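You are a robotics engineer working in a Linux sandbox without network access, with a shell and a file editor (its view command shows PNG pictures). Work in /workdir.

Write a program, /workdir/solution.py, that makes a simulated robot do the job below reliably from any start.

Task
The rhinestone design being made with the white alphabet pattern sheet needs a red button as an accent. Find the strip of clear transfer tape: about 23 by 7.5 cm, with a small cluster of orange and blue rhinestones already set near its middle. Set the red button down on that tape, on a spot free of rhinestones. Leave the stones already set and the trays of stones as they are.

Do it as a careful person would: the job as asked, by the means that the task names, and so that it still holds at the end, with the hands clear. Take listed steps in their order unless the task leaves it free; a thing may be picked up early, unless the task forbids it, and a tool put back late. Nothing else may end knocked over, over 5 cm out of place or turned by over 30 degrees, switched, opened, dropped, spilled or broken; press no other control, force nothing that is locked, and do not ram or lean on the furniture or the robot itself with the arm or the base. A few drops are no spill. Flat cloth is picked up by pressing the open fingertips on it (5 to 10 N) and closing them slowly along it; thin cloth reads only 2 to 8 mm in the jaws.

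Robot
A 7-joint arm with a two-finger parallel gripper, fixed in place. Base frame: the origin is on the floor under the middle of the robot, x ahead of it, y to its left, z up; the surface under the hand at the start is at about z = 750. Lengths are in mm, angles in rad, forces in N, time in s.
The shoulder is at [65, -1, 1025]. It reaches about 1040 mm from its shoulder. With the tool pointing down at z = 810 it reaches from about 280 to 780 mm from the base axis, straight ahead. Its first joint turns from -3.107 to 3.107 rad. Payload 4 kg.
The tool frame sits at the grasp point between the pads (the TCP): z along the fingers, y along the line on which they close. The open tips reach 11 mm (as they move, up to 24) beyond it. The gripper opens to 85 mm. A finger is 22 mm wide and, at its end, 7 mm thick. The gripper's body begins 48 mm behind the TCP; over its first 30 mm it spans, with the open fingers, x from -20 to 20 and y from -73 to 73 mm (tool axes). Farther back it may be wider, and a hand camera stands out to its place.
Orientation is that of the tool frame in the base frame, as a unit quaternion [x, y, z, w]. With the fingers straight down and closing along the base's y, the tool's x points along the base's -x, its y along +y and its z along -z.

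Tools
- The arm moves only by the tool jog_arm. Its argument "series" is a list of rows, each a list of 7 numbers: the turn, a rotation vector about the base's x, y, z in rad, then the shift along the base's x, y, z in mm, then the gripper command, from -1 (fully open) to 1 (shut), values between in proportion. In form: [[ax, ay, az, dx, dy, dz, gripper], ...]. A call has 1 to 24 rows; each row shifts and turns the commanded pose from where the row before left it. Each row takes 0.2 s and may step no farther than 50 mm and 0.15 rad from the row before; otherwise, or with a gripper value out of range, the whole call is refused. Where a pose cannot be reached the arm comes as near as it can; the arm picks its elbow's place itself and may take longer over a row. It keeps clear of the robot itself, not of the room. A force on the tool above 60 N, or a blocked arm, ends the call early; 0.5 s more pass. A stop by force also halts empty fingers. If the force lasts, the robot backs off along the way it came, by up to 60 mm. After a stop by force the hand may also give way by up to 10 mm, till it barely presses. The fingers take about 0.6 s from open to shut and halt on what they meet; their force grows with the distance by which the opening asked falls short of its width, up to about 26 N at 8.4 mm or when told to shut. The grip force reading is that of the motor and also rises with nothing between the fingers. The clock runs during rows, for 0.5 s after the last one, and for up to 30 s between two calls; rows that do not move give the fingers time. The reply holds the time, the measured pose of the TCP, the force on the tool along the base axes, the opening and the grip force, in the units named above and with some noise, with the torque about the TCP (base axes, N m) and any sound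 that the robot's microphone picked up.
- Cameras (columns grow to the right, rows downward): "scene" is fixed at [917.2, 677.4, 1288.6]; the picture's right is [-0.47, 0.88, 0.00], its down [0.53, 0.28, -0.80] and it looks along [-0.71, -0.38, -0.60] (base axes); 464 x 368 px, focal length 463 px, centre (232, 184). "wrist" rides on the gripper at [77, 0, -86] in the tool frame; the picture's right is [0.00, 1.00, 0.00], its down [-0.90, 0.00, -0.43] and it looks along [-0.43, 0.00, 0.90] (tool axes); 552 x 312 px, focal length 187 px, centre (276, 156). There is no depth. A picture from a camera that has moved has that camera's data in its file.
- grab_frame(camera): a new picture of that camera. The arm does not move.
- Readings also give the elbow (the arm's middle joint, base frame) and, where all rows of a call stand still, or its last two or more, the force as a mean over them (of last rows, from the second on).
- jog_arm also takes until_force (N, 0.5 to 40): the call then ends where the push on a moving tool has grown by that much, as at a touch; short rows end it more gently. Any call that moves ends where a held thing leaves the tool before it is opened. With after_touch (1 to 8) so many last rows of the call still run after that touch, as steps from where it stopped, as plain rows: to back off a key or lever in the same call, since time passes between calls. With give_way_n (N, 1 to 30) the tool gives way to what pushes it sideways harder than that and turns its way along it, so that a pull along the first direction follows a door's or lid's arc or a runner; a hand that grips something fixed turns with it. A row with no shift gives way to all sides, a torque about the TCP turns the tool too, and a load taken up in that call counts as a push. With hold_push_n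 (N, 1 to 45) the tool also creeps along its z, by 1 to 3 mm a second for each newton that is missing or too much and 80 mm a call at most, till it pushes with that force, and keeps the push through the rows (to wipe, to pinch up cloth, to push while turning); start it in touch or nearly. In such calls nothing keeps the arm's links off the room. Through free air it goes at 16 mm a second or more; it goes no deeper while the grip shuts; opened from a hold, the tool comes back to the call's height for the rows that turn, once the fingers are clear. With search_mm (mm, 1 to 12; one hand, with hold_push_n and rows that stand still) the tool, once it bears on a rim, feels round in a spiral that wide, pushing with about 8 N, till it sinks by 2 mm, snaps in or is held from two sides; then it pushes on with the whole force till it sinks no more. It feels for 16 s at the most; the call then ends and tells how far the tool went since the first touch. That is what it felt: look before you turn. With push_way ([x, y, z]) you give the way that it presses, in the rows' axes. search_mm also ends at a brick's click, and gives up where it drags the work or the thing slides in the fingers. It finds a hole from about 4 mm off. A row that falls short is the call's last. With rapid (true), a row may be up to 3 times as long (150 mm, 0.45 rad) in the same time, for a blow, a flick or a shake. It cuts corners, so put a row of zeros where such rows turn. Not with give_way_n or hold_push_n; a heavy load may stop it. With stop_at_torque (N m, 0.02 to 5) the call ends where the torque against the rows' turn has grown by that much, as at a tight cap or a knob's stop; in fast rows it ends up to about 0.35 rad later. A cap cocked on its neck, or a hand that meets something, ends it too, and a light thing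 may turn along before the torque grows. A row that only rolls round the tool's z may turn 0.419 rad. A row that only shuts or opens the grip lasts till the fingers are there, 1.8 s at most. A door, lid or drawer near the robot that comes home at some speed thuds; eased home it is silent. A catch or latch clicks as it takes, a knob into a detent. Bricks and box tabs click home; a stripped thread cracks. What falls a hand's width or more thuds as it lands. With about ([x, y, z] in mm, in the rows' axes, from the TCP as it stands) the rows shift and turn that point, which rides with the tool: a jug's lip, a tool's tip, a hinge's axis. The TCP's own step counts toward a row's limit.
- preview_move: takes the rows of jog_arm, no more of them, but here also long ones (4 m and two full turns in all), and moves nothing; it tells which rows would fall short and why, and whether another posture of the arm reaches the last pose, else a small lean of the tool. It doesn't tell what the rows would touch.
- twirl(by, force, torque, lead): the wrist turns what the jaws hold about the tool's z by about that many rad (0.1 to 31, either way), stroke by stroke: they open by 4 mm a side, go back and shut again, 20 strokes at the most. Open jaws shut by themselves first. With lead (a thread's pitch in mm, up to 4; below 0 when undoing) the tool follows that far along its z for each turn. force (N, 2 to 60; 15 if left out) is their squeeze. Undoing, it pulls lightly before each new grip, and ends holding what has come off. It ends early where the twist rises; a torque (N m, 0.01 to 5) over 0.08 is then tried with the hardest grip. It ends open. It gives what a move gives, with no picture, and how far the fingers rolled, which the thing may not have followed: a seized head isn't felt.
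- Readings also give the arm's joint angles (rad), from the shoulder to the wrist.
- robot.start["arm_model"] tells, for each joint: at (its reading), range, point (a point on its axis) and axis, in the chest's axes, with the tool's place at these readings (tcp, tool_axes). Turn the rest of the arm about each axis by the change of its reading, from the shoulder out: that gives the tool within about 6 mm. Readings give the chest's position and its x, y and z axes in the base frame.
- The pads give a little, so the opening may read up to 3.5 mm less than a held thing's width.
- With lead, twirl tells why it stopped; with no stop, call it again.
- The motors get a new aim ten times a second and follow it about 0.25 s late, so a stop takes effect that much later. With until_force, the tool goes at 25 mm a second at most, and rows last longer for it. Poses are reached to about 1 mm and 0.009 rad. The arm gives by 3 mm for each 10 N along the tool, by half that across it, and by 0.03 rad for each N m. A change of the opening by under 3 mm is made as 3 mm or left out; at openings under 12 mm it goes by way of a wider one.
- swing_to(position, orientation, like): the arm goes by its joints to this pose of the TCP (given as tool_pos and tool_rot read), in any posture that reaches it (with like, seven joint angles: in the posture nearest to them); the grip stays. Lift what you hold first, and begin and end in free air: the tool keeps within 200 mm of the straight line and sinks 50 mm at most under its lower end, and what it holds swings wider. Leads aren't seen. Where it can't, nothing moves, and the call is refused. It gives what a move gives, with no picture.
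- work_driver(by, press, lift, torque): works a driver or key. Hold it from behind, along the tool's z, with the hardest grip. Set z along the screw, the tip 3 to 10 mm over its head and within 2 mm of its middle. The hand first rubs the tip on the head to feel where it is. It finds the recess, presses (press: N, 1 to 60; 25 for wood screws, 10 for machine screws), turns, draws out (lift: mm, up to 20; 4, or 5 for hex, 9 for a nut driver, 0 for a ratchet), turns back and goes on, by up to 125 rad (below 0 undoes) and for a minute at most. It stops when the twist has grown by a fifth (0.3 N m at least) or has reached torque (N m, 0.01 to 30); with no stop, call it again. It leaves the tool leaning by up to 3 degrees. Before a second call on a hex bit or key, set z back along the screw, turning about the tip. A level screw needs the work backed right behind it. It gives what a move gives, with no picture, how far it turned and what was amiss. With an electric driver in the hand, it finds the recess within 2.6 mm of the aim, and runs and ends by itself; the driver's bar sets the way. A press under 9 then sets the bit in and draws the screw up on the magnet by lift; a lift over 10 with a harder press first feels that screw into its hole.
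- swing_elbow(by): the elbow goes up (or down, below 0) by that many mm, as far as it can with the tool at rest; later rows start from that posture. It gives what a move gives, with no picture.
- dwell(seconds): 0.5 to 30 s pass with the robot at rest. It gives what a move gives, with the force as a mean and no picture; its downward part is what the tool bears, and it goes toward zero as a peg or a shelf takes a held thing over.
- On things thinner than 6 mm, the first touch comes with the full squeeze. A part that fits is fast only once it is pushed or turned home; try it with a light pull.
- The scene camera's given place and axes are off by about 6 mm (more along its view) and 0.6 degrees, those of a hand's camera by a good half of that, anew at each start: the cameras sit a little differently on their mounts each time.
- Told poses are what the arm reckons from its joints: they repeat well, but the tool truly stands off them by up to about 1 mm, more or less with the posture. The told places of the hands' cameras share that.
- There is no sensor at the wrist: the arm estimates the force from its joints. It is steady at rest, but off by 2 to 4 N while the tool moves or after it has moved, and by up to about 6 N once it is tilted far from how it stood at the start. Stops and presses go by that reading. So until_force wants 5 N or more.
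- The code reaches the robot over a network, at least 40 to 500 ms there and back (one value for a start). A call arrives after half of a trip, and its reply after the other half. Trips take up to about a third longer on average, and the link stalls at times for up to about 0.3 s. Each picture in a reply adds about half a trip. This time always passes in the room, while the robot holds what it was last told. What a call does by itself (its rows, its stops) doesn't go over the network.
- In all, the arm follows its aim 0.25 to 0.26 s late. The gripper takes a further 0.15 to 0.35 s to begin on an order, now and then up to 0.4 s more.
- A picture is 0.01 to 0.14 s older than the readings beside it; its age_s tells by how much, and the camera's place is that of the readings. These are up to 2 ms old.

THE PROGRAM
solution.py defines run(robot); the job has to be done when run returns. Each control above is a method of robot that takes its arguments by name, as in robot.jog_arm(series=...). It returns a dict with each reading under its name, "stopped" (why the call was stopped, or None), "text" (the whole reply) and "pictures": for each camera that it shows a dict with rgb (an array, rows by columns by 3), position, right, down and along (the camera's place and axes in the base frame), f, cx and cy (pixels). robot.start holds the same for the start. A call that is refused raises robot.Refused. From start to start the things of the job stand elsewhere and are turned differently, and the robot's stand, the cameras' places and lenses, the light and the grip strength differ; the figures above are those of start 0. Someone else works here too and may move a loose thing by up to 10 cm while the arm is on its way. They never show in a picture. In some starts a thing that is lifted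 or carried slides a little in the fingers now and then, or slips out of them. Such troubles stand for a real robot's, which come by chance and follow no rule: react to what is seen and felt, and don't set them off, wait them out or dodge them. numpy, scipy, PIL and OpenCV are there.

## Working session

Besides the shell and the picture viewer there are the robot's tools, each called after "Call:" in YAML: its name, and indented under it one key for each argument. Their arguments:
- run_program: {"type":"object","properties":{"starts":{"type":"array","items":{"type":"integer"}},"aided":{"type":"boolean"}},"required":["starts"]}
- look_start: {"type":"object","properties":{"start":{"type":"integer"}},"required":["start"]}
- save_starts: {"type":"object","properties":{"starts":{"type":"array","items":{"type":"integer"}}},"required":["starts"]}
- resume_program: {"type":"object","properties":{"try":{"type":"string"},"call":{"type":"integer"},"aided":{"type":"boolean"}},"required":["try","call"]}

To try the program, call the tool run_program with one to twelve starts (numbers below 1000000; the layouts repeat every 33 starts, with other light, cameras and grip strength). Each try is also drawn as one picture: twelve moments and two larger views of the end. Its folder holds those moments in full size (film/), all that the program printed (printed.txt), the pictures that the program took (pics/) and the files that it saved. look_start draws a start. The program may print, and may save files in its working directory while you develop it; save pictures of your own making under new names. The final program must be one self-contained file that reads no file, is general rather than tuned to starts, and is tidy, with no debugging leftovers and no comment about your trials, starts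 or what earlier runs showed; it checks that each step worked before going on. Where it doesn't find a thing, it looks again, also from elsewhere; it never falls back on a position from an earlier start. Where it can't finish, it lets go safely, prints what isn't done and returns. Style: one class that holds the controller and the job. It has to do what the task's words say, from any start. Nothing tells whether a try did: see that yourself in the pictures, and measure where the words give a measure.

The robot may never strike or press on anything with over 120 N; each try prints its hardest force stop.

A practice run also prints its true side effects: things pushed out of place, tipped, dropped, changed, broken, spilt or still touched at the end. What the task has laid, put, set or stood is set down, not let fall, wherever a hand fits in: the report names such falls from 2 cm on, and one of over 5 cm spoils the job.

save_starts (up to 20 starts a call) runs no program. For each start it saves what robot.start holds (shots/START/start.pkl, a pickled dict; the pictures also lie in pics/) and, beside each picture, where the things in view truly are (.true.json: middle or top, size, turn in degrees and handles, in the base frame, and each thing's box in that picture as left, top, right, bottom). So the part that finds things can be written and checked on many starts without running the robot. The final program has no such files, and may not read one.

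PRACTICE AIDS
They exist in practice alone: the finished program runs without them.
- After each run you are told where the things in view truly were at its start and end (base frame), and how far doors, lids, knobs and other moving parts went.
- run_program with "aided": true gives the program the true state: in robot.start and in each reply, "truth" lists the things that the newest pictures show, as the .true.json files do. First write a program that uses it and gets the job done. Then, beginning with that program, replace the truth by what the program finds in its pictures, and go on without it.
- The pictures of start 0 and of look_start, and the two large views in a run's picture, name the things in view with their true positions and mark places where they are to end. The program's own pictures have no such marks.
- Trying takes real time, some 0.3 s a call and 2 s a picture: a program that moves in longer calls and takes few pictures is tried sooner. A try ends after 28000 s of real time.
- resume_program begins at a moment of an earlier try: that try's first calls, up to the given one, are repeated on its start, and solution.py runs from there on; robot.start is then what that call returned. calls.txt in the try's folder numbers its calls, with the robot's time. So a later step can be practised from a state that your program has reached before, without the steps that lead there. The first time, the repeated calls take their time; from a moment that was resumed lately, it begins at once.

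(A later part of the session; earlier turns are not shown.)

View /workdir/v/a.png

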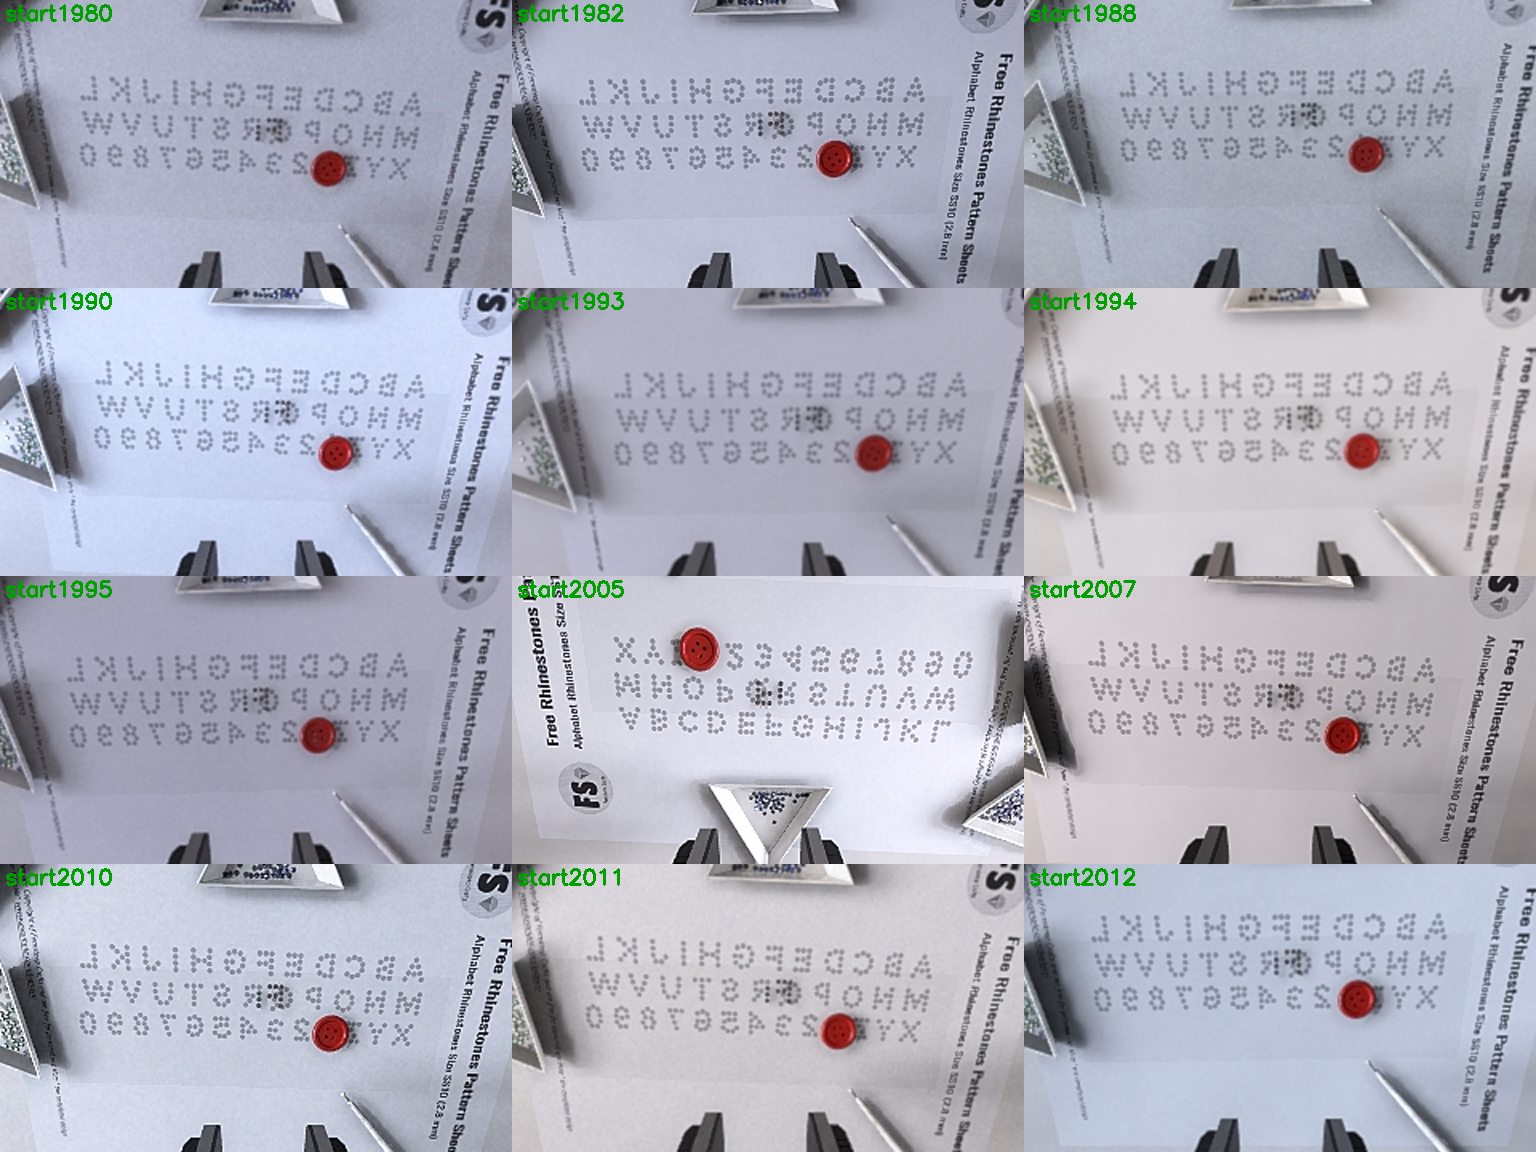

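Call:
run_program:
  starts: [1981,1983,1984,1985,1986,1987,1989,1991,1992,1996,1997]

```text
start 1981: the program ran to its end; ended at 73 s after 36 calls; force stops 0; side effects: none; picture: runs/025_start1981/film.png
truly, at the start (base frame, mm): button middle [445.0, 452.0, 752.0], turned -156.0 degrees; transfer tape middle [191.0, 538.0, 750.0], its own corners [[305.0, 568.0, 750.0], [79.0, 575.0, 750.0], [77.0, 507.0, 750.0], [303.0, 500.0, 750.0]], 100% lying open; wax picker middle [293.0, 449.0, 753.0], turned 131.0 degrees; pattern sheet middle [200.0, 550.0, 750.0], its own corners [[353.0, 648.0, 750.0], [56.0, 662.0, 750.0], [47.0, 452.0, 750.0], [344.0, 438.0, 750.0]], 100% lying open; tray of blue stones middle [203.0, 642.0, 756.0], turned 89.0 degrees; tray of green stones middle [48.0, 556.0, 755.0], turned 67.0 degrees; tray of purple stones middle [38.0, 636.0, 755.0], turned 131.0 degrees; roll of transfer tape middle [535.0, 435.0, 784.0], turned -180.0 degrees; button middle [464.0, 600.0, 752.0], turned 180.0 degrees; tray of orange stones middle [126.0, 692.0, 755.0], turned -46.0 degrees; pink sorting tray middle [546.0, 547.0, 755.0], turned -85.0 degrees; pot lid middle [613.0, 485.0, 772.0], turned -180.0 degrees; tweezer leg middle [453.0, 748.0, 754.0], turned to -0.0 degrees (shut 0.0, open 4.0); tweezers middle [457.0, 755.0, 754.0], turned 180.0 degrees; stone brush middle [520.0, 722.0, 755.0], turned -88.0 degrees
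truly, at the end (base frame, mm): button middle [239.0, 537.0, 752.0], turned -157.0 degrees; transfer tape middle [191.0, 538.0, 750.0], its own corners [[305.0, 568.0, 750.0], [79.0, 575.0, 750.0], [77.0, 507.0, 750.0], [303.0, 500.0, 750.0]], 100% lying open; pattern sheet middle [200.0, 550.0, 750.0], its own corners [[353.0, 648.0, 750.0], [56.0, 662.0, 750.0], [47.0, 452.0, 750.0], [344.0, 438.0, 750.0]], 100% lying open; wax picker middle [293.0, 449.0, 753.0], turned 131.0 degrees; tray of blue stones middle [203.0, 642.0, 756.0], turned 89.0 degrees; tray of green stones middle [48.0, 556.0, 755.0], turned 67.0 degrees; tray of purple stones middle [38.0, 636.0, 755.0], turned 131.0 degrees; tray of orange stones middle [126.0, 692.0, 755.0], turned -46.0 degrees; button middle [464.0, 600.0, 752.0], turned 180.0 degrees; roll of transfer tape middle [535.0, 435.0, 784.0], turned -180.0 degrees; tweezer leg middle [453.0, 748.0, 754.0], turned to -0.0 degrees (shut 0.0, open 4.0); tweezers middle [457.0, 755.0, 754.0], turned 180.0 degrees; stone brush middle [520.0, 722.0, 755.0], turned -88.0 degrees
truly, parts that move: tweezer leg turns from 0 (shut) to 4 (open) degrees: -0 at the start, -0 to -0 on the way, -0 at the end
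Done: the red button lies on the tape, clear of the rhinestones.

start 1983: the program ran to its end; ended at 117 s after 69 calls; force stops 0; side effects: none; picture: runs/025_start1983/film.png
truly, at the start (base frame, mm): button middle [403.0, 365.0, 752.0], turned -59.0 degrees; transfer tape middle [141.0, 438.0, 750.0], its own corners [[255.0, 468.0, 750.0], [29.0, 475.0, 750.0], [27.0, 407.0, 750.0], [253.0, 400.0, 750.0]], 100% lying open; pattern sheet middle [150.0, 450.0, 750.0], its own corners [[303.0, 548.0, 750.0], [6.0, 562.0, 750.0], [-3.0, 352.0, 750.0], [294.0, 338.0, 750.0]], 100% lying open; wax picker middle [243.0, 349.0, 753.0], turned 131.0 degrees; tray of blue stones middle [153.0, 542.0, 756.0], turned 89.0 degrees; button middle [360.0, 548.0, 752.0], turned 180.0 degrees; tray of green stones middle [-2.0, 456.0, 755.0], turned 67.0 degrees; tray of orange stones middle [76.0, 592.0, 755.0], turned -46.0 degrees; tray of purple stones middle [-12.0, 536.0, 755.0], turned 131.0 degrees; roll of transfer tape middle [485.0, 335.0, 784.0], turned -180.0 degrees; pink sorting tray middle [496.0, 447.0, 755.0], turned -85.0 degrees; tweezer leg middle [403.0, 648.0, 754.0], turned to -0.0 degrees (shut 0.0, open 4.0); tweezers middle [407.0, 655.0, 754.0], turned 180.0 degrees; stone brush middle [470.0, 622.0, 755.0], turned -88.0 degrees; pot lid middle [563.0, 385.0, 772.0], turned -180.0 degrees
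truly, at the end (base frame, mm): button middle [190.0, 436.0, 752.0], turned -66.0 degrees; transfer tape middle [141.0, 438.0, 750.0], its own corners [[255.0, 468.0, 750.0], [29.0, 475.0, 750.0], [27.0, 407.0, 750.0], [253.0, 400.0, 750.0]], 100% lying open; pattern sheet middle [150.0, 450.0, 750.0], its own corners [[303.0, 548.0, 750.0], [6.0, 562.0, 750.0], [-3.0, 352.0, 750.0], [294.0, 338.0, 750.0]], 100% lying open; wax picker middle [243.0, 349.0, 753.0], turned 131.0 degrees; tray of blue stones middle [153.0, 542.0, 756.0], turned 89.0 degrees; tray of green stones middle [-2.0, 456.0, 755.0], turned 67.0 degrees; tray of purple stones middle [-12.0, 536.0, 755.0], turned 131.0 degrees; tray of orange stones middle [76.0, 592.0, 755.0], turned -46.0 degrees; button middle [360.0, 548.0, 752.0], turned 180.0 degrees; roll of transfer tape middle [485.0, 335.0, 784.0], turned -180.0 degrees; pink sorting tray middle [496.0, 447.0, 755.0], turned -85.0 degrees; pot lid middle [563.0, 385.0, 772.0], turned -180.0 degrees; pot lid middle [563.0, 318.0, 772.0], turned -180.0 degrees
truly, parts that move: tweezer leg turns from 0 (shut) to 4 (open) degrees: -0 at the start, -0 to -0 on the way, -0 at the end
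Attempt 1 failed: the button has moved.
Attempt 2 failed: the button did not get to the tape.
Done: the red button lies on the tape, clear of the rhinestones.

start 1984: the program ran to its end; ended at 70 s after 40 calls; force stops 0; side effects: none; picture: runs/025_start1984/film.png
truly, at the start (base frame, mm): button middle [424.0, 603.0, 752.0], turned 112.0 degrees; transfer tape middle [241.0, 488.0, 750.0], its own corners [[355.0, 518.0, 750.0], [129.0, 525.0, 750.0], [127.0, 457.0, 750.0], [353.0, 450.0, 750.0]], 100% lying open; wax picker middle [343.0, 399.0, 753.0], turned 131.0 degrees; roll of transfer tape middle [585.0, 385.0, 784.0], turned -180.0 degrees; pattern sheet middle [250.0, 500.0, 750.0], its own corners [[403.0, 598.0, 750.0], [106.0, 612.0, 750.0], [97.0, 402.0, 750.0], [394.0, 388.0, 750.0]], 100% lying open; pot lid middle [663.0, 368.0, 772.0], turned -180.0 degrees; red stone pot middle [663.0, 368.0, 761.0], turned -180.0 degrees; pink sorting tray middle [596.0, 497.0, 755.0], turned -85.0 degrees; pot lid middle [663.0, 435.0, 772.0], turned -180.0 degrees; tray of blue stones middle [253.0, 592.0, 756.0], turned 89.0 degrees; button middle [460.0, 622.0, 752.0], turned 180.0 degrees; pot lid middle [727.0, 370.0, 772.0], turned -180.0 degrees; tray of green stones middle [98.0, 506.0, 755.0], turned 67.0 degrees; pot lid middle [724.0, 437.0, 772.0], turned -180.0 degrees; tray of purple stones middle [88.0, 586.0, 755.0], turned 131.0 degrees; stone brush middle [570.0, 672.0, 755.0], turned -88.0 degrees
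truly, at the end (base frame, mm): button middle [285.0, 482.0, 752.0], turned 111.0 degrees; transfer tape middle [241.0, 488.0, 750.0], its own corners [[355.0, 518.0, 750.0], [129.0, 525.0, 750.0], [127.0, 457.0, 750.0], [353.0, 450.0, 750.0]], 100% lying open; tray of green stones middle [98.0, 506.0, 755.0], turned 67.0 degrees; tray of purple stones middle [88.0, 586.0, 755.0], turned 131.0 degrees; pattern sheet middle [250.0, 500.0, 750.0], its own corners [[403.0, 598.0, 750.0], [106.0, 612.0, 750.0], [97.0, 402.0, 750.0], [394.0, 388.0, 750.0]], 100% lying open; tray of blue stones middle [253.0, 592.0, 756.0], turned 89.0 degrees; tray of orange stones middle [176.0, 642.0, 755.0], turned -46.0 degrees; wax picker middle [343.0, 399.0, 753.0], turned 131.0 degrees; button middle [460.0, 622.0, 752.0], turned 180.0 degrees
truly, parts that move: tweezer leg turns from 0 (shut) to 4 (open) degrees: -0 at the start, -0 to -0 on the way, -0 at the end
Done: the red button lies on the tape, clear of the rhinestones.

start 1985: the program ran to its end; ended at 59 s after 36 calls; force stops 0; side effects: none; picture: runs/025_start1985/film.png
truly, at the start (base frame, mm): button middle [323.0, 524.0, 752.0], turned -31.0 degrees; transfer tape middle [141.0, 538.0, 750.0], its own corners [[255.0, 568.0, 750.0], [29.0, 575.0, 750.0], [27.0, 507.0, 750.0], [253.0, 500.0, 750.0]], 100% lying open; tray of green stones middle [-2.0, 556.0, 755.0], turned 67.0 degrees; tray of purple stones middle [-12.0, 636.0, 755.0], turned 131.0 degrees; pattern sheet middle [150.0, 550.0, 750.0], its own corners [[303.0, 648.0, 750.0], [7.0, 662.0, 750.0], [-3.0, 452.0, 750.0], [294.0, 438.0, 750.0]], 100% lying open; tray of orange stones middle [76.0, 692.0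, 755.0], turned -46.0 degrees; squeegee middle [-225.0, 765.0, 756.0], turned -102.0 degrees; tray of blue stones middle [153.0, 642.0, 756.0], turned 89.0 degrees; yellow sorting tray middle [-95.0, 781.0, 755.0], turned -160.0 degrees; wax picker middle [243.0, 449.0, 753.0], turned 131.0 degrees
truly, at the end (base frame, mm): button middle [188.0, 537.0, 752.0], turned -32.0 degrees; transfer tape middle [141.0, 538.0, 750.0], its own corners [[255.0, 568.0, 750.0], [29.0, 575.0, 750.0], [27.0, 507.0, 750.0], [253.0, 500.0, 750.0]], 100% lying open; pattern sheet middle [150.0, 550.0, 750.0], its own corners [[303.0, 648.0, 750.0], [7.0, 662.0, 750.0], [-3.0, 452.0, 750.0], [294.0, 438.0, 750.0]], 100% lying open; wax picker middle [243.0, 449.0, 753.0], turned 131.0 degrees; tray of blue stones middle [153.0, 642.0, 756.0], turned 89.0 degrees; tray of green stones middle [-2.0, 556.0, 755.0], turned 67.0 degrees; tray of purple stones middle [-12.0, 636.0, 755.0], turned 131.0 degrees; tray of orange stones middle [76.0, 692.0, 755.0], turned -46.0 degrees; button middle [407.0, 600.0, 752.0], turned 180.0 degrees; roll of transfer tape middle [485.0, 435.0, 784.0], turned 180.0 degrees; tweezer leg middle [403.0, 747.0, 754.0], turned to -0.0 degrees (shut 0.0, open 4.0); pink sorting tray middle [496.0, 547.0, 755.0], turned -85.0 degrees; tweezers middle [408.0, 755.0, 754.0], turned 180.0 degrees; stone brush middle [470.0, 722.0, 755.0], turned -88.0 degrees
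truly, parts that move: tweezer leg turns from 0 (shut) to 4 (open) degrees: -0 at the start, -0 to -0 on the way, -0 at the end
Done: the red button lies on the tape, clear of the rhinestones.

start 1986: the program ran to its end; ended at 56 s after 39 calls; force stops 0; side effects: none; picture: runs/025_start1986/film.png
truly, at the start (base frame, mm): button middle [310.0, 682.0, 752.0], turned 99.0 degrees; transfer tape middle [191.0, 488.0, 750.0], its own corners [[305.0, 518.0, 750.0], [79.0, 525.0, 750.0], [77.0, 457.0, 750.0], [303.0, 450.0, 750.0]], 100% lying open; wax picker middle [293.0, 399.0, 753.0], turned 131.0 degrees; roll of transfer tape middle [535.0, 385.0, 784.0], turned 180.0 degrees; pot lid middle [613.0, 368.0, 772.0], turned 180.0 degrees; pot lid middle [613.0, 435.0, 772.0], turned 180.0 degrees; pink sorting tray middle [546.0, 497.0, 755.0], turned -85.0 degrees; pattern sheet middle [200.0, 500.0, 750.0], its own corners [[353.0, 598.0, 750.0], [57.0, 612.0, 750.0], [47.0, 402.0, 750.0], [344.0, 388.0, 750.0]], 100% lying open; button middle [410.0, 598.0, 752.0], turned 180.0 degrees; pot lid middle [677.0, 370.0, 772.0], turned 180.0 degrees; pot lid middle [674.0, 437.0, 772.0], turned 180.0 degrees; tray of blue stones middle [203.0, 592.0, 756.0], turned 89.0 degrees; stone brush middle [520.0, 672.0, 755.0], turned -88.0 degrees; pot lid middle [744.0, 366.0, 772.0], turned 180.0 degrees
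truly, at the end (base frame, mm): button middle [238.0, 484.0, 752.0], turned 98.0 degrees; transfer tape middle [191.0, 488.0, 750.0], its own corners [[305.0, 518.0, 750.0], [79.0, 525.0, 750.0], [77.0, 457.0, 750.0], [303.0, 450.0, 750.0]], 100% lying open; pattern sheet middle [200.0, 500.0, 750.0], its own corners [[353.0, 598.0, 750.0], [57.0, 612.0, 750.0], [47.0, 402.0, 750.0], [344.0, 388.0, 750.0]], 100% lying open; wax picker middle [293.0, 399.0, 753.0], turned 131.0 degrees; tray of blue stones middle [203.0, 591.0, 756.0], turned 89.0 degrees; tray of green stones middle [48.0, 505.0, 755.0], turned 67.0 degrees; tray of purple stones middle [38.0, 586.0, 755.0], turned 131.0 degrees; tray of orange stones middle [126.0, 642.0, 755.0], turned -46.0 degrees; button middle [410.0, 598.0, 752.0], turned 180.0 degrees; roll of transfer tape middle [535.0, 385.0, 784.0], turned 180.0 degrees; tweezer leg middle [453.0, 697.0, 754.0], turned to -0.0 degrees (shut 0.0, open 4.0); tweezers middle [458.0, 705.0, 754.0], turned 180.0 degrees; stone brush middle [520.0, 672.0, 755.0], turned -88.0 degrees; pot lid middle [613.0, 435.0, 772.0], turned 180.0 degrees
truly, parts that move: tweezer leg turns from 0 (shut) to 4 (open) degrees: -0 at the start, -0 to -0 on the way, -0 at the end
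Done: the red button lies on the tape, clear of the rhinestones.

start 1987: the program ran to its end; ended at 57 s after 39 calls; force stops 0; side effects: none; picture: runs/025_start1987/film.png
truly, at the start (base frame, mm): button middle [445.0, 464.0, 752.0], turned 99.0 degrees; transfer tape middle [241.0, 438.0, 750.0], its own corners [[355.0, 468.0, 750.0], [129.0, 475.0, 750.0], [127.0, 407.0, 750.0], [353.0, 400.0, 750.0]], 100% lying open; wax picker middle [343.0, 349.0, 753.0], turned 131.0 degrees; roll of transfer tape middle [585.0, 335.0, 784.0], turned 180.0 degrees; pot lid middle [663.0, 318.0, 772.0], turned 180.0 degrees; pot lid middle [663.0, 385.0, 772.0], turned 180.0 degrees; pattern sheet middle [250.0, 450.0, 750.0], its own corners [[403.0, 548.0, 750.0], [107.0, 562.0, 750.0], [97.0, 352.0, 750.0], [394.0, 338.0, 750.0]], 100% lying open; pot lid middle [727.0, 320.0, 772.0], turned 180.0 degrees; pink sorting tray middle [596.0, 447.0, 755.0], turned -85.0 degrees; pot lid middle [724.0, 387.0, 772.0], turned 180.0 degrees
truly, at the end (base frame, mm): button middle [291.0, 435.0, 752.0], turned 95.0 degrees; transfer tape middle [241.0, 438.0, 750.0], its own corners [[355.0, 468.0, 750.0], [129.0, 475.0, 750.0], [127.0, 407.0, 750.0], [353.0, 400.0, 750.0]], 100% lying open; pattern sheet middle [250.0, 450.0, 750.0], its own corners [[403.0, 548.0, 750.0], [107.0, 562.0, 750.0], [97.0, 352.0, 750.0], [394.0, 338.0, 750.0]], 100% lying open; wax picker middle [343.0, 349.0, 753.0], turned 131.0 degrees; tray of blue stones middle [253.0, 542.0, 756.0], turned 88.0 degrees; tray of green stones middle [98.0, 455.0, 755.0], turned 67.0 degrees; tray of purple stones middle [88.0, 536.0, 755.0], turned 131.0 degrees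; button middle [460.0, 595.0, 752.0], turned 180.0 degrees; roll of transfer tape middle [585.0, 335.0, 784.0], turned 180.0 degrees; pink sorting tray middle [596.0, 447.0, 755.0], turned -85.0 degrees; tweezer leg middle [503.0, 647.0, 754.0], turned to -0.0 degrees (shut 0.0, open 4.0); stone brush middle [570.0, 622.0, 755.0], turned -88.0 degrees; pot lid middle [663.0, 385.0, 772.0], turned 180.0 degrees
truly, parts that move: tweezer leg turns from 0 (shut) to 4 (open) degrees: -0 at the start, -0 to -0 on the way, -0 at the end
Done: the red button lies on the tape, clear of the rhinestones.

start 1989: the program ran to its end; ended at 66 s after 36 calls; force stops 0; side effects: none; picture: runs/025_start1989/film.png
truly, at the start (base frame, mm): button middle [545.0, 405.0, 752.0], turned -122.0 degrees; transfer tape middle [291.0, 538.0, 750.0], its own corners [[405.0, 568.0, 750.0], [179.0, 575.0, 750.0], [177.0, 507.0, 750.0], [403.0, 500.0, 750.0]], 100% lying open; tray of green stones middle [148.0, 556.0, 755.0], turned 67.0 degrees; tray of purple stones middle [138.0, 636.0, 755.0], turned 131.0 degrees; squeegee middle [-75.0, 765.0, 756.0], turned -102.0 degrees; pattern sheet middle [300.0, 550.0, 750.0], its own corners [[453.0, 648.0, 750.0], [156.0, 662.0, 750.0], [147.0, 452.0, 750.0], [444.0, 438.0, 750.0]], 100% lying open; tray of orange stones middle [226.0, 692.0, 755.0], turned -46.0 degrees; yellow sorting tray middle [55.0, 781.0, 755.0], turned -160.0 degrees; tray of blue stones middle [303.0, 642.0, 756.0], turned 89.0 degrees
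truly, at the end (base frame, mm): button middle [340.0, 537.0, 752.0], turned -121.0 degrees; transfer tape middle [291.0, 538.0, 750.0], its own corners [[405.0, 568.0, 750.0], [179.0, 575.0, 750.0], [177.0, 507.0, 750.0], [403.0, 500.0, 750.0]], 100% lying open; pattern sheet middle [300.0, 550.0, 750.0], its own corners [[453.0, 648.0, 750.0], [156.0, 662.0, 750.0], [147.0, 452.0, 750.0], [444.0, 438.0, 750.0]], 100% lying open; wax picker middle [393.0, 449.0, 753.0], turned 131.0 degrees; tray of blue stones middle [303.0, 642.0, 756.0], turned 89.0 degrees; tray of green stones middle [148.0, 556.0, 755.0], turned 67.0 degrees; tray of purple stones middle [138.0, 636.0, 755.0], turned 131.0 degrees; button middle [564.0, 600.0, 752.0], turned 180.0 degrees; roll of transfer tape middle [635.0, 435.0, 784.0], turned -180.0 degrees; pink sorting tray middle [646.0, 547.0, 755.0], turned -85.0 degrees; tweezer leg middle [553.0, 748.0, 754.0], turned to -0.0 degrees (shut 0.0, open 4.0); tweezers middle [557.0, 755.0, 754.0], turned 180.0 degrees; yellow sorting tray middle [55.0, 781.0, 755.0], turned -160.0 degrees; stone brush middle [620.0, 722.0, 755.0], turned -88.0 degrees
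truly, parts that move: tweezer leg turns from 0 (shut) to 4 (open) degrees: -0 at the start, -0 to -0 on the way, -0 at the end
Done: the red button lies on the tape, clear of the rhinestones.

start 1991: the program ran to its end; ended at 55 s after 36 calls; force stops 0; side effects: none; picture: runs/025_start1991/film.png
truly, at the start (base frame, mm): button middle [520.0, 600.0, 752.0], turned 180.0 degrees; transfer tape middle [291.0, 638.0, 750.0], its own corners [[405.0, 668.0, 750.0], [179.0, 675.0, 750.0], [177.0, 607.0, 750.0], [403.0, 600.0, 750.0]], 100% lying open; wax picker middle [393.0, 549.0, 753.0], turned 131.0 degrees; pattern sheet middle [300.0, 650.0, 750.0], its own corners [[453.0, 748.0, 750.0], [156.0, 762.0, 750.0], [147.0, 552.0, 750.0], [444.0, 538.0, 750.0]], 100% lying open; tray of green stones middle [148.0, 656.0, 755.0], turned 67.0 degrees; tray of blue stones middle [303.0, 742.0, 756.0], turned 89.0 degrees; roll of transfer tape middle [635.0, 535.0, 784.0], turned -180.0 degrees; tray of purple stones middle [138.0, 736.0, 755.0], turned 131.0 degrees; button middle [510.0, 700.0, 752.0], turned 180.0 degrees
truly, at the end (base frame, mm): button middle [340.0, 635.0, 752.0], turned 179.0 degrees; transfer tape middle [291.0, 638.0, 750.0], its own corners [[405.0, 668.0, 750.0], [179.0, 675.0, 750.0], [177.0, 607.0, 750.0], [403.0, 600.0, 750.0]], 100% lying open; pattern sheet middle [300.0, 650.0, 750.0], its own corners [[453.0, 748.0, 750.0], [156.0, 762.0, 750.0], [147.0, 552.0, 750.0], [444.0, 538.0, 750.0]], 100% lying open; wax picker middle [393.0, 549.0, 753.0], turned 131.0 degrees; tray of blue stones middle [303.0, 742.0, 756.0], turned 89.0 degrees; tray of green stones middle [148.0, 656.0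, 755.0], turned 67.0 degrees; tray of purple stones middle [138.0, 736.0, 755.0], turned 131.0 degrees; tray of orange stones middle [226.0, 792.0, 755.0], turned -46.0 degrees; button middle [510.0, 700.0, 752.0], turned 180.0 degrees; roll of transfer tape middle [635.0, 535.0, 784.0], turned -180.0 degrees; pink sorting tray middle [646.0, 647.0, 755.0], turned -85.0 degrees; tweezers middle [557.0, 855.0, 754.0], turned 180.0 degrees; stone brush middle [620.0, 822.0, 755.0], turned -88.0 degrees
truly, parts that move: tweezer leg turns from 0 (shut) to 4 (open) degrees: -0 at the start, -0 to -0 on the way, -0 at the end
Done: the red button lies on the tape, clear of the rhinestones.

start 1992: the program ran to its end; ended at 52 s after 36 calls; force stops 0; side effects: none; picture: runs/025_start1992/film.png
truly, at the start (base frame, mm): button middle [428.0, 605.0, 752.0], turned -26.0 degrees; transfer tape middle [241.0, 488.0, 750.0], its own corners [[355.0, 518.0, 750.0], [129.0, 525.0, 750.0], [127.0, 457.0, 750.0], [353.0, 450.0, 750.0]], 100% lying open; pattern sheet middle [250.0, 500.0, 750.0], its own corners [[403.0, 598.0, 750.0], [107.0, 612.0, 750.0], [97.0, 402.0, 750.0], [394.0, 388.0, 750.0]], 100% lying open; wax picker middle [343.0, 399.0, 753.0], turned 131.0 degrees; tray of blue stones middle [253.0, 591.0, 756.0], turned 89.0 degrees; tray of green stones middle [98.0, 505.0, 755.0], turned 67.0 degrees; tray of orange stones middle [176.0, 642.0, 755.0], turned -46.0 degrees; tray of purple stones middle [88.0, 586.0, 755.0], turned 131.0 degrees; button middle [516.0, 550.0, 752.0], turned 180.0 degrees; roll of transfer tape middle [585.0, 385.0, 784.0], turned 180.0 degrees; pink sorting tray middle [596.0, 497.0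, 755.0], turned -85.0 degrees; tweezer leg middle [503.0, 697.0, 754.0], turned to -0.0 degrees (shut 0.0, open 4.0); tweezers middle [508.0, 705.0, 754.0], turned 180.0 degrees; stone brush middle [570.0, 672.0, 755.0], turned -88.0 degrees; pot lid middle [663.0, 435.0, 772.0], turned 180.0 degrees
truly, at the end (base frame, mm): button middle [290.0, 487.0, 752.0], turned -27.0 degrees; transfer tape middle [241.0, 488.0, 750.0], its own corners [[355.0, 518.0, 750.0], [129.0, 525.0, 750.0], [127.0, 457.0, 750.0], [353.0, 450.0, 750.0]], 100% lying open; pattern sheet middle [250.0, 500.0, 750.0], its own corners [[403.0, 598.0, 750.0], [107.0, 612.0, 750.0], [97.0, 402.0, 750.0], [394.0, 388.0, 750.0]], 100% lying open; wax picker middle [343.0, 399.0, 753.0], turned 131.0 degrees; tray of blue stones middle [253.0, 591.0, 756.0], turned 89.0 degrees; tray of green stones middle [98.0, 505.0, 755.0], turned 67.0 degrees; tray of purple stones middle [88.0, 586.0, 755.0], turned 131.0 degrees; tray of orange stones middle [176.0, 642.0, 755.0], turned -46.0 degrees; button middle [516.0, 550.0, 752.0], turned 180.0 degrees; roll of transfer tape middle [585.0, 385.0, 784.0], turned 180.0 degrees; pink sorting tray middle [596.0, 497.0, 755.0], turned -85.0 degrees; tweezer leg middle [503.0, 697.0, 754.0], turned to -0.0 degrees (shut 0.0, open 4.0); tweezers middle [508.0, 705.0, 754.0], turned 180.0 degrees; stone brush middle [570.0, 672.0, 755.0], turned -88.0 degrees; pot lid middle [663.0, 435.0, 772.0], turned 180.0 degrees
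truly, parts that move: tweezer leg turns from 0 (shut) to 4 (open) degrees: -0 at the start, -0 to -0 on the way, -0 at the end
Done: the red button lies on the tape, clear of the rhinestones.

start 1996: the program ran to its end; ended at 62 s after 39 calls; force stops 0; side effects: none; picture: runs/025_start1996/film.png
truly, at the start (base frame, mm): button middle [465.0, 534.0, 752.0], turned 160.0 degrees; transfer tape middle [241.0, 438.0, 750.0], its own corners [[355.0, 468.0, 750.0], [129.0, 475.0, 750.0], [127.0, 407.0, 750.0], [353.0, 400.0, 750.0]], 100% lying open; tray of green stones middle [98.0, 456.0, 755.0], turned 67.0 degrees; tray of purple stones middle [88.0, 536.0, 755.0], turned 131.0 degrees; squeegee middle [-125.0, 665.0, 756.0], turned -102.0 degrees; yellow sorting tray middle [5.0, 681.0, 755.0], turned -160.0 degrees; tray of orange stones middle [176.0, 592.0, 755.0], turned -46.0 degrees; pattern sheet middle [250.0, 450.0, 750.0], its own corners [[403.0, 548.0, 750.0], [106.0, 562.0, 750.0], [97.0, 352.0, 750.0], [394.0, 338.0, 750.0]], 100% lying open; tray of blue stones middle [253.0, 542.0, 756.0], turned 89.0 degrees
truly, at the end (base frame, mm): button middle [289.0, 436.0, 752.0], turned 161.0 degrees; transfer tape middle [241.0, 438.0, 750.0], its own corners [[355.0, 468.0, 750.0], [129.0, 475.0, 750.0], [127.0, 407.0, 750.0], [353.0, 400.0, 750.0]], 100% lying open; pattern sheet middle [250.0, 450.0, 750.0], its own corners [[403.0, 548.0, 750.0], [106.0, 562.0, 750.0], [97.0, 352.0, 750.0], [394.0, 338.0, 750.0]], 100% lying open; wax picker middle [343.0, 349.0, 753.0], turned 131.0 degrees; tray of blue stones middle [253.0, 542.0, 756.0], turned 89.0 degrees; tray of green stones middle [98.0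, 456.0, 755.0], turned 67.0 degrees; tray of purple stones middle [88.0, 536.0, 755.0], turned 131.0 degrees; tray of orange stones middle [176.0, 592.0, 755.0], turned -46.0 degrees; button middle [460.0, 600.0, 752.0], turned 180.0 degrees; roll of transfer tape middle [585.0, 335.0, 784.0], turned -180.0 degrees; yellow sorting tray middle [5.0, 681.0, 755.0], turned -160.0 degrees; tweezer leg middle [503.0, 648.0, 754.0], turned to -0.0 degrees (shut 0.0, open 4.0); tweezers middle [507.0, 655.0, 754.0], turned 180.0 degrees
truly, parts that move: tweezer leg turns from 0 (shut) to 4 (open) degrees: -0 at the start, -0 to -0 on the way, -0 at the end
Done: the red button lies on the tape, clear of the rhinestones.

start 1997: the program ran to its end; ended at 65 s after 39 calls; force stops 0; side effects: none; picture: runs/025_start1997/film.png
truly, at the start (base frame, mm): button middle [515.0, 294.0, 752.0], turned -138.0 degrees; transfer tape middle [241.0, 438.0, 750.0], its own corners [[355.0, 468.0, 750.0], [129.0, 475.0, 750.0], [127.0, 407.0, 750.0], [353.0, 400.0, 750.0]], 100% lying open; wax picker middle [343.0, 349.0, 753.0], turned 131.0 degrees; roll of transfer tape middle [585.0, 335.0, 784.0], turned 180.0 degrees; pot lid middle [663.0, 318.0, 772.0], turned 180.0 degrees; pattern sheet middle [250.0, 450.0, 750.0], its own corners [[403.0, 548.0, 750.0], [107.0, 562.0, 750.0], [97.0, 352.0, 750.0], [394.0, 338.0, 750.0]], 100% lying open; pot lid middle [663.0, 385.0, 772.0], turned 180.0 degrees; pink sorting tray middle [596.0, 447.0, 755.0], turned -85.0 degrees; pot lid middle [727.0, 320.0, 772.0], turned 180.0 degrees; tray of blue stones middle [253.0, 541.0, 756.0], turned 89.0 degrees; pot lid middle [724.0, 387.0,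 772.0], turned 180.0 degrees; button middle [460.0, 580.0, 752.0], turned 180.0 degrees; tray of green stones middle [98.0, 455.0, 755.0], turned 67.0 degrees; stone brush middle [570.0, 622.0, 755.0], turned -88.0 degrees; pot lid middle [793.0, 388.0, 772.0], turned 180.0 degrees
truly, at the end (base frame, mm): button middle [290.0, 435.0, 752.0], turned -137.0 degrees; transfer tape middle [241.0, 438.0, 750.0], its own corners [[355.0, 468.0, 750.0], [129.0, 475.0, 750.0], [127.0, 407.0, 750.0], [353.0, 400.0, 750.0]], 100% lying open; pattern sheet middle [250.0, 450.0, 750.0], its own corners [[403.0, 548.0, 750.0], [107.0, 562.0, 750.0], [97.0, 352.0, 750.0], [394.0, 338.0, 750.0]], 100% lying open; wax picker middle [343.0, 349.0, 753.0], turned 131.0 degrees; tray of blue stones middle [253.0, 542.0, 756.0], turned 88.0 degrees; tray of green stones middle [98.0, 455.0, 755.0], turned 67.0 degrees; tray of purple stones middle [88.0, 536.0, 755.0], turned 131.0 degrees; button middle [460.0, 580.0, 752.0], turned 180.0 degrees; roll of transfer tape middle [585.0, 335.0, 784.0], turned 180.0 degrees; pink sorting tray middle [596.0, 447.0, 755.0], turned -85.0 degrees; pot lid middle [663.0, 385.0, 772.0], turned 180.0 degrees; pot lid middle [663.0, 318.0, 772.0], turned 180.0 degrees
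truly, parts that move: tweezer leg turns from 0 (shut) to 4 (open) degrees: -0 at the start, -0 to -0 on the way, -0 at the end
Done: the red button lies on the tape, clear of the rhinestones.
```

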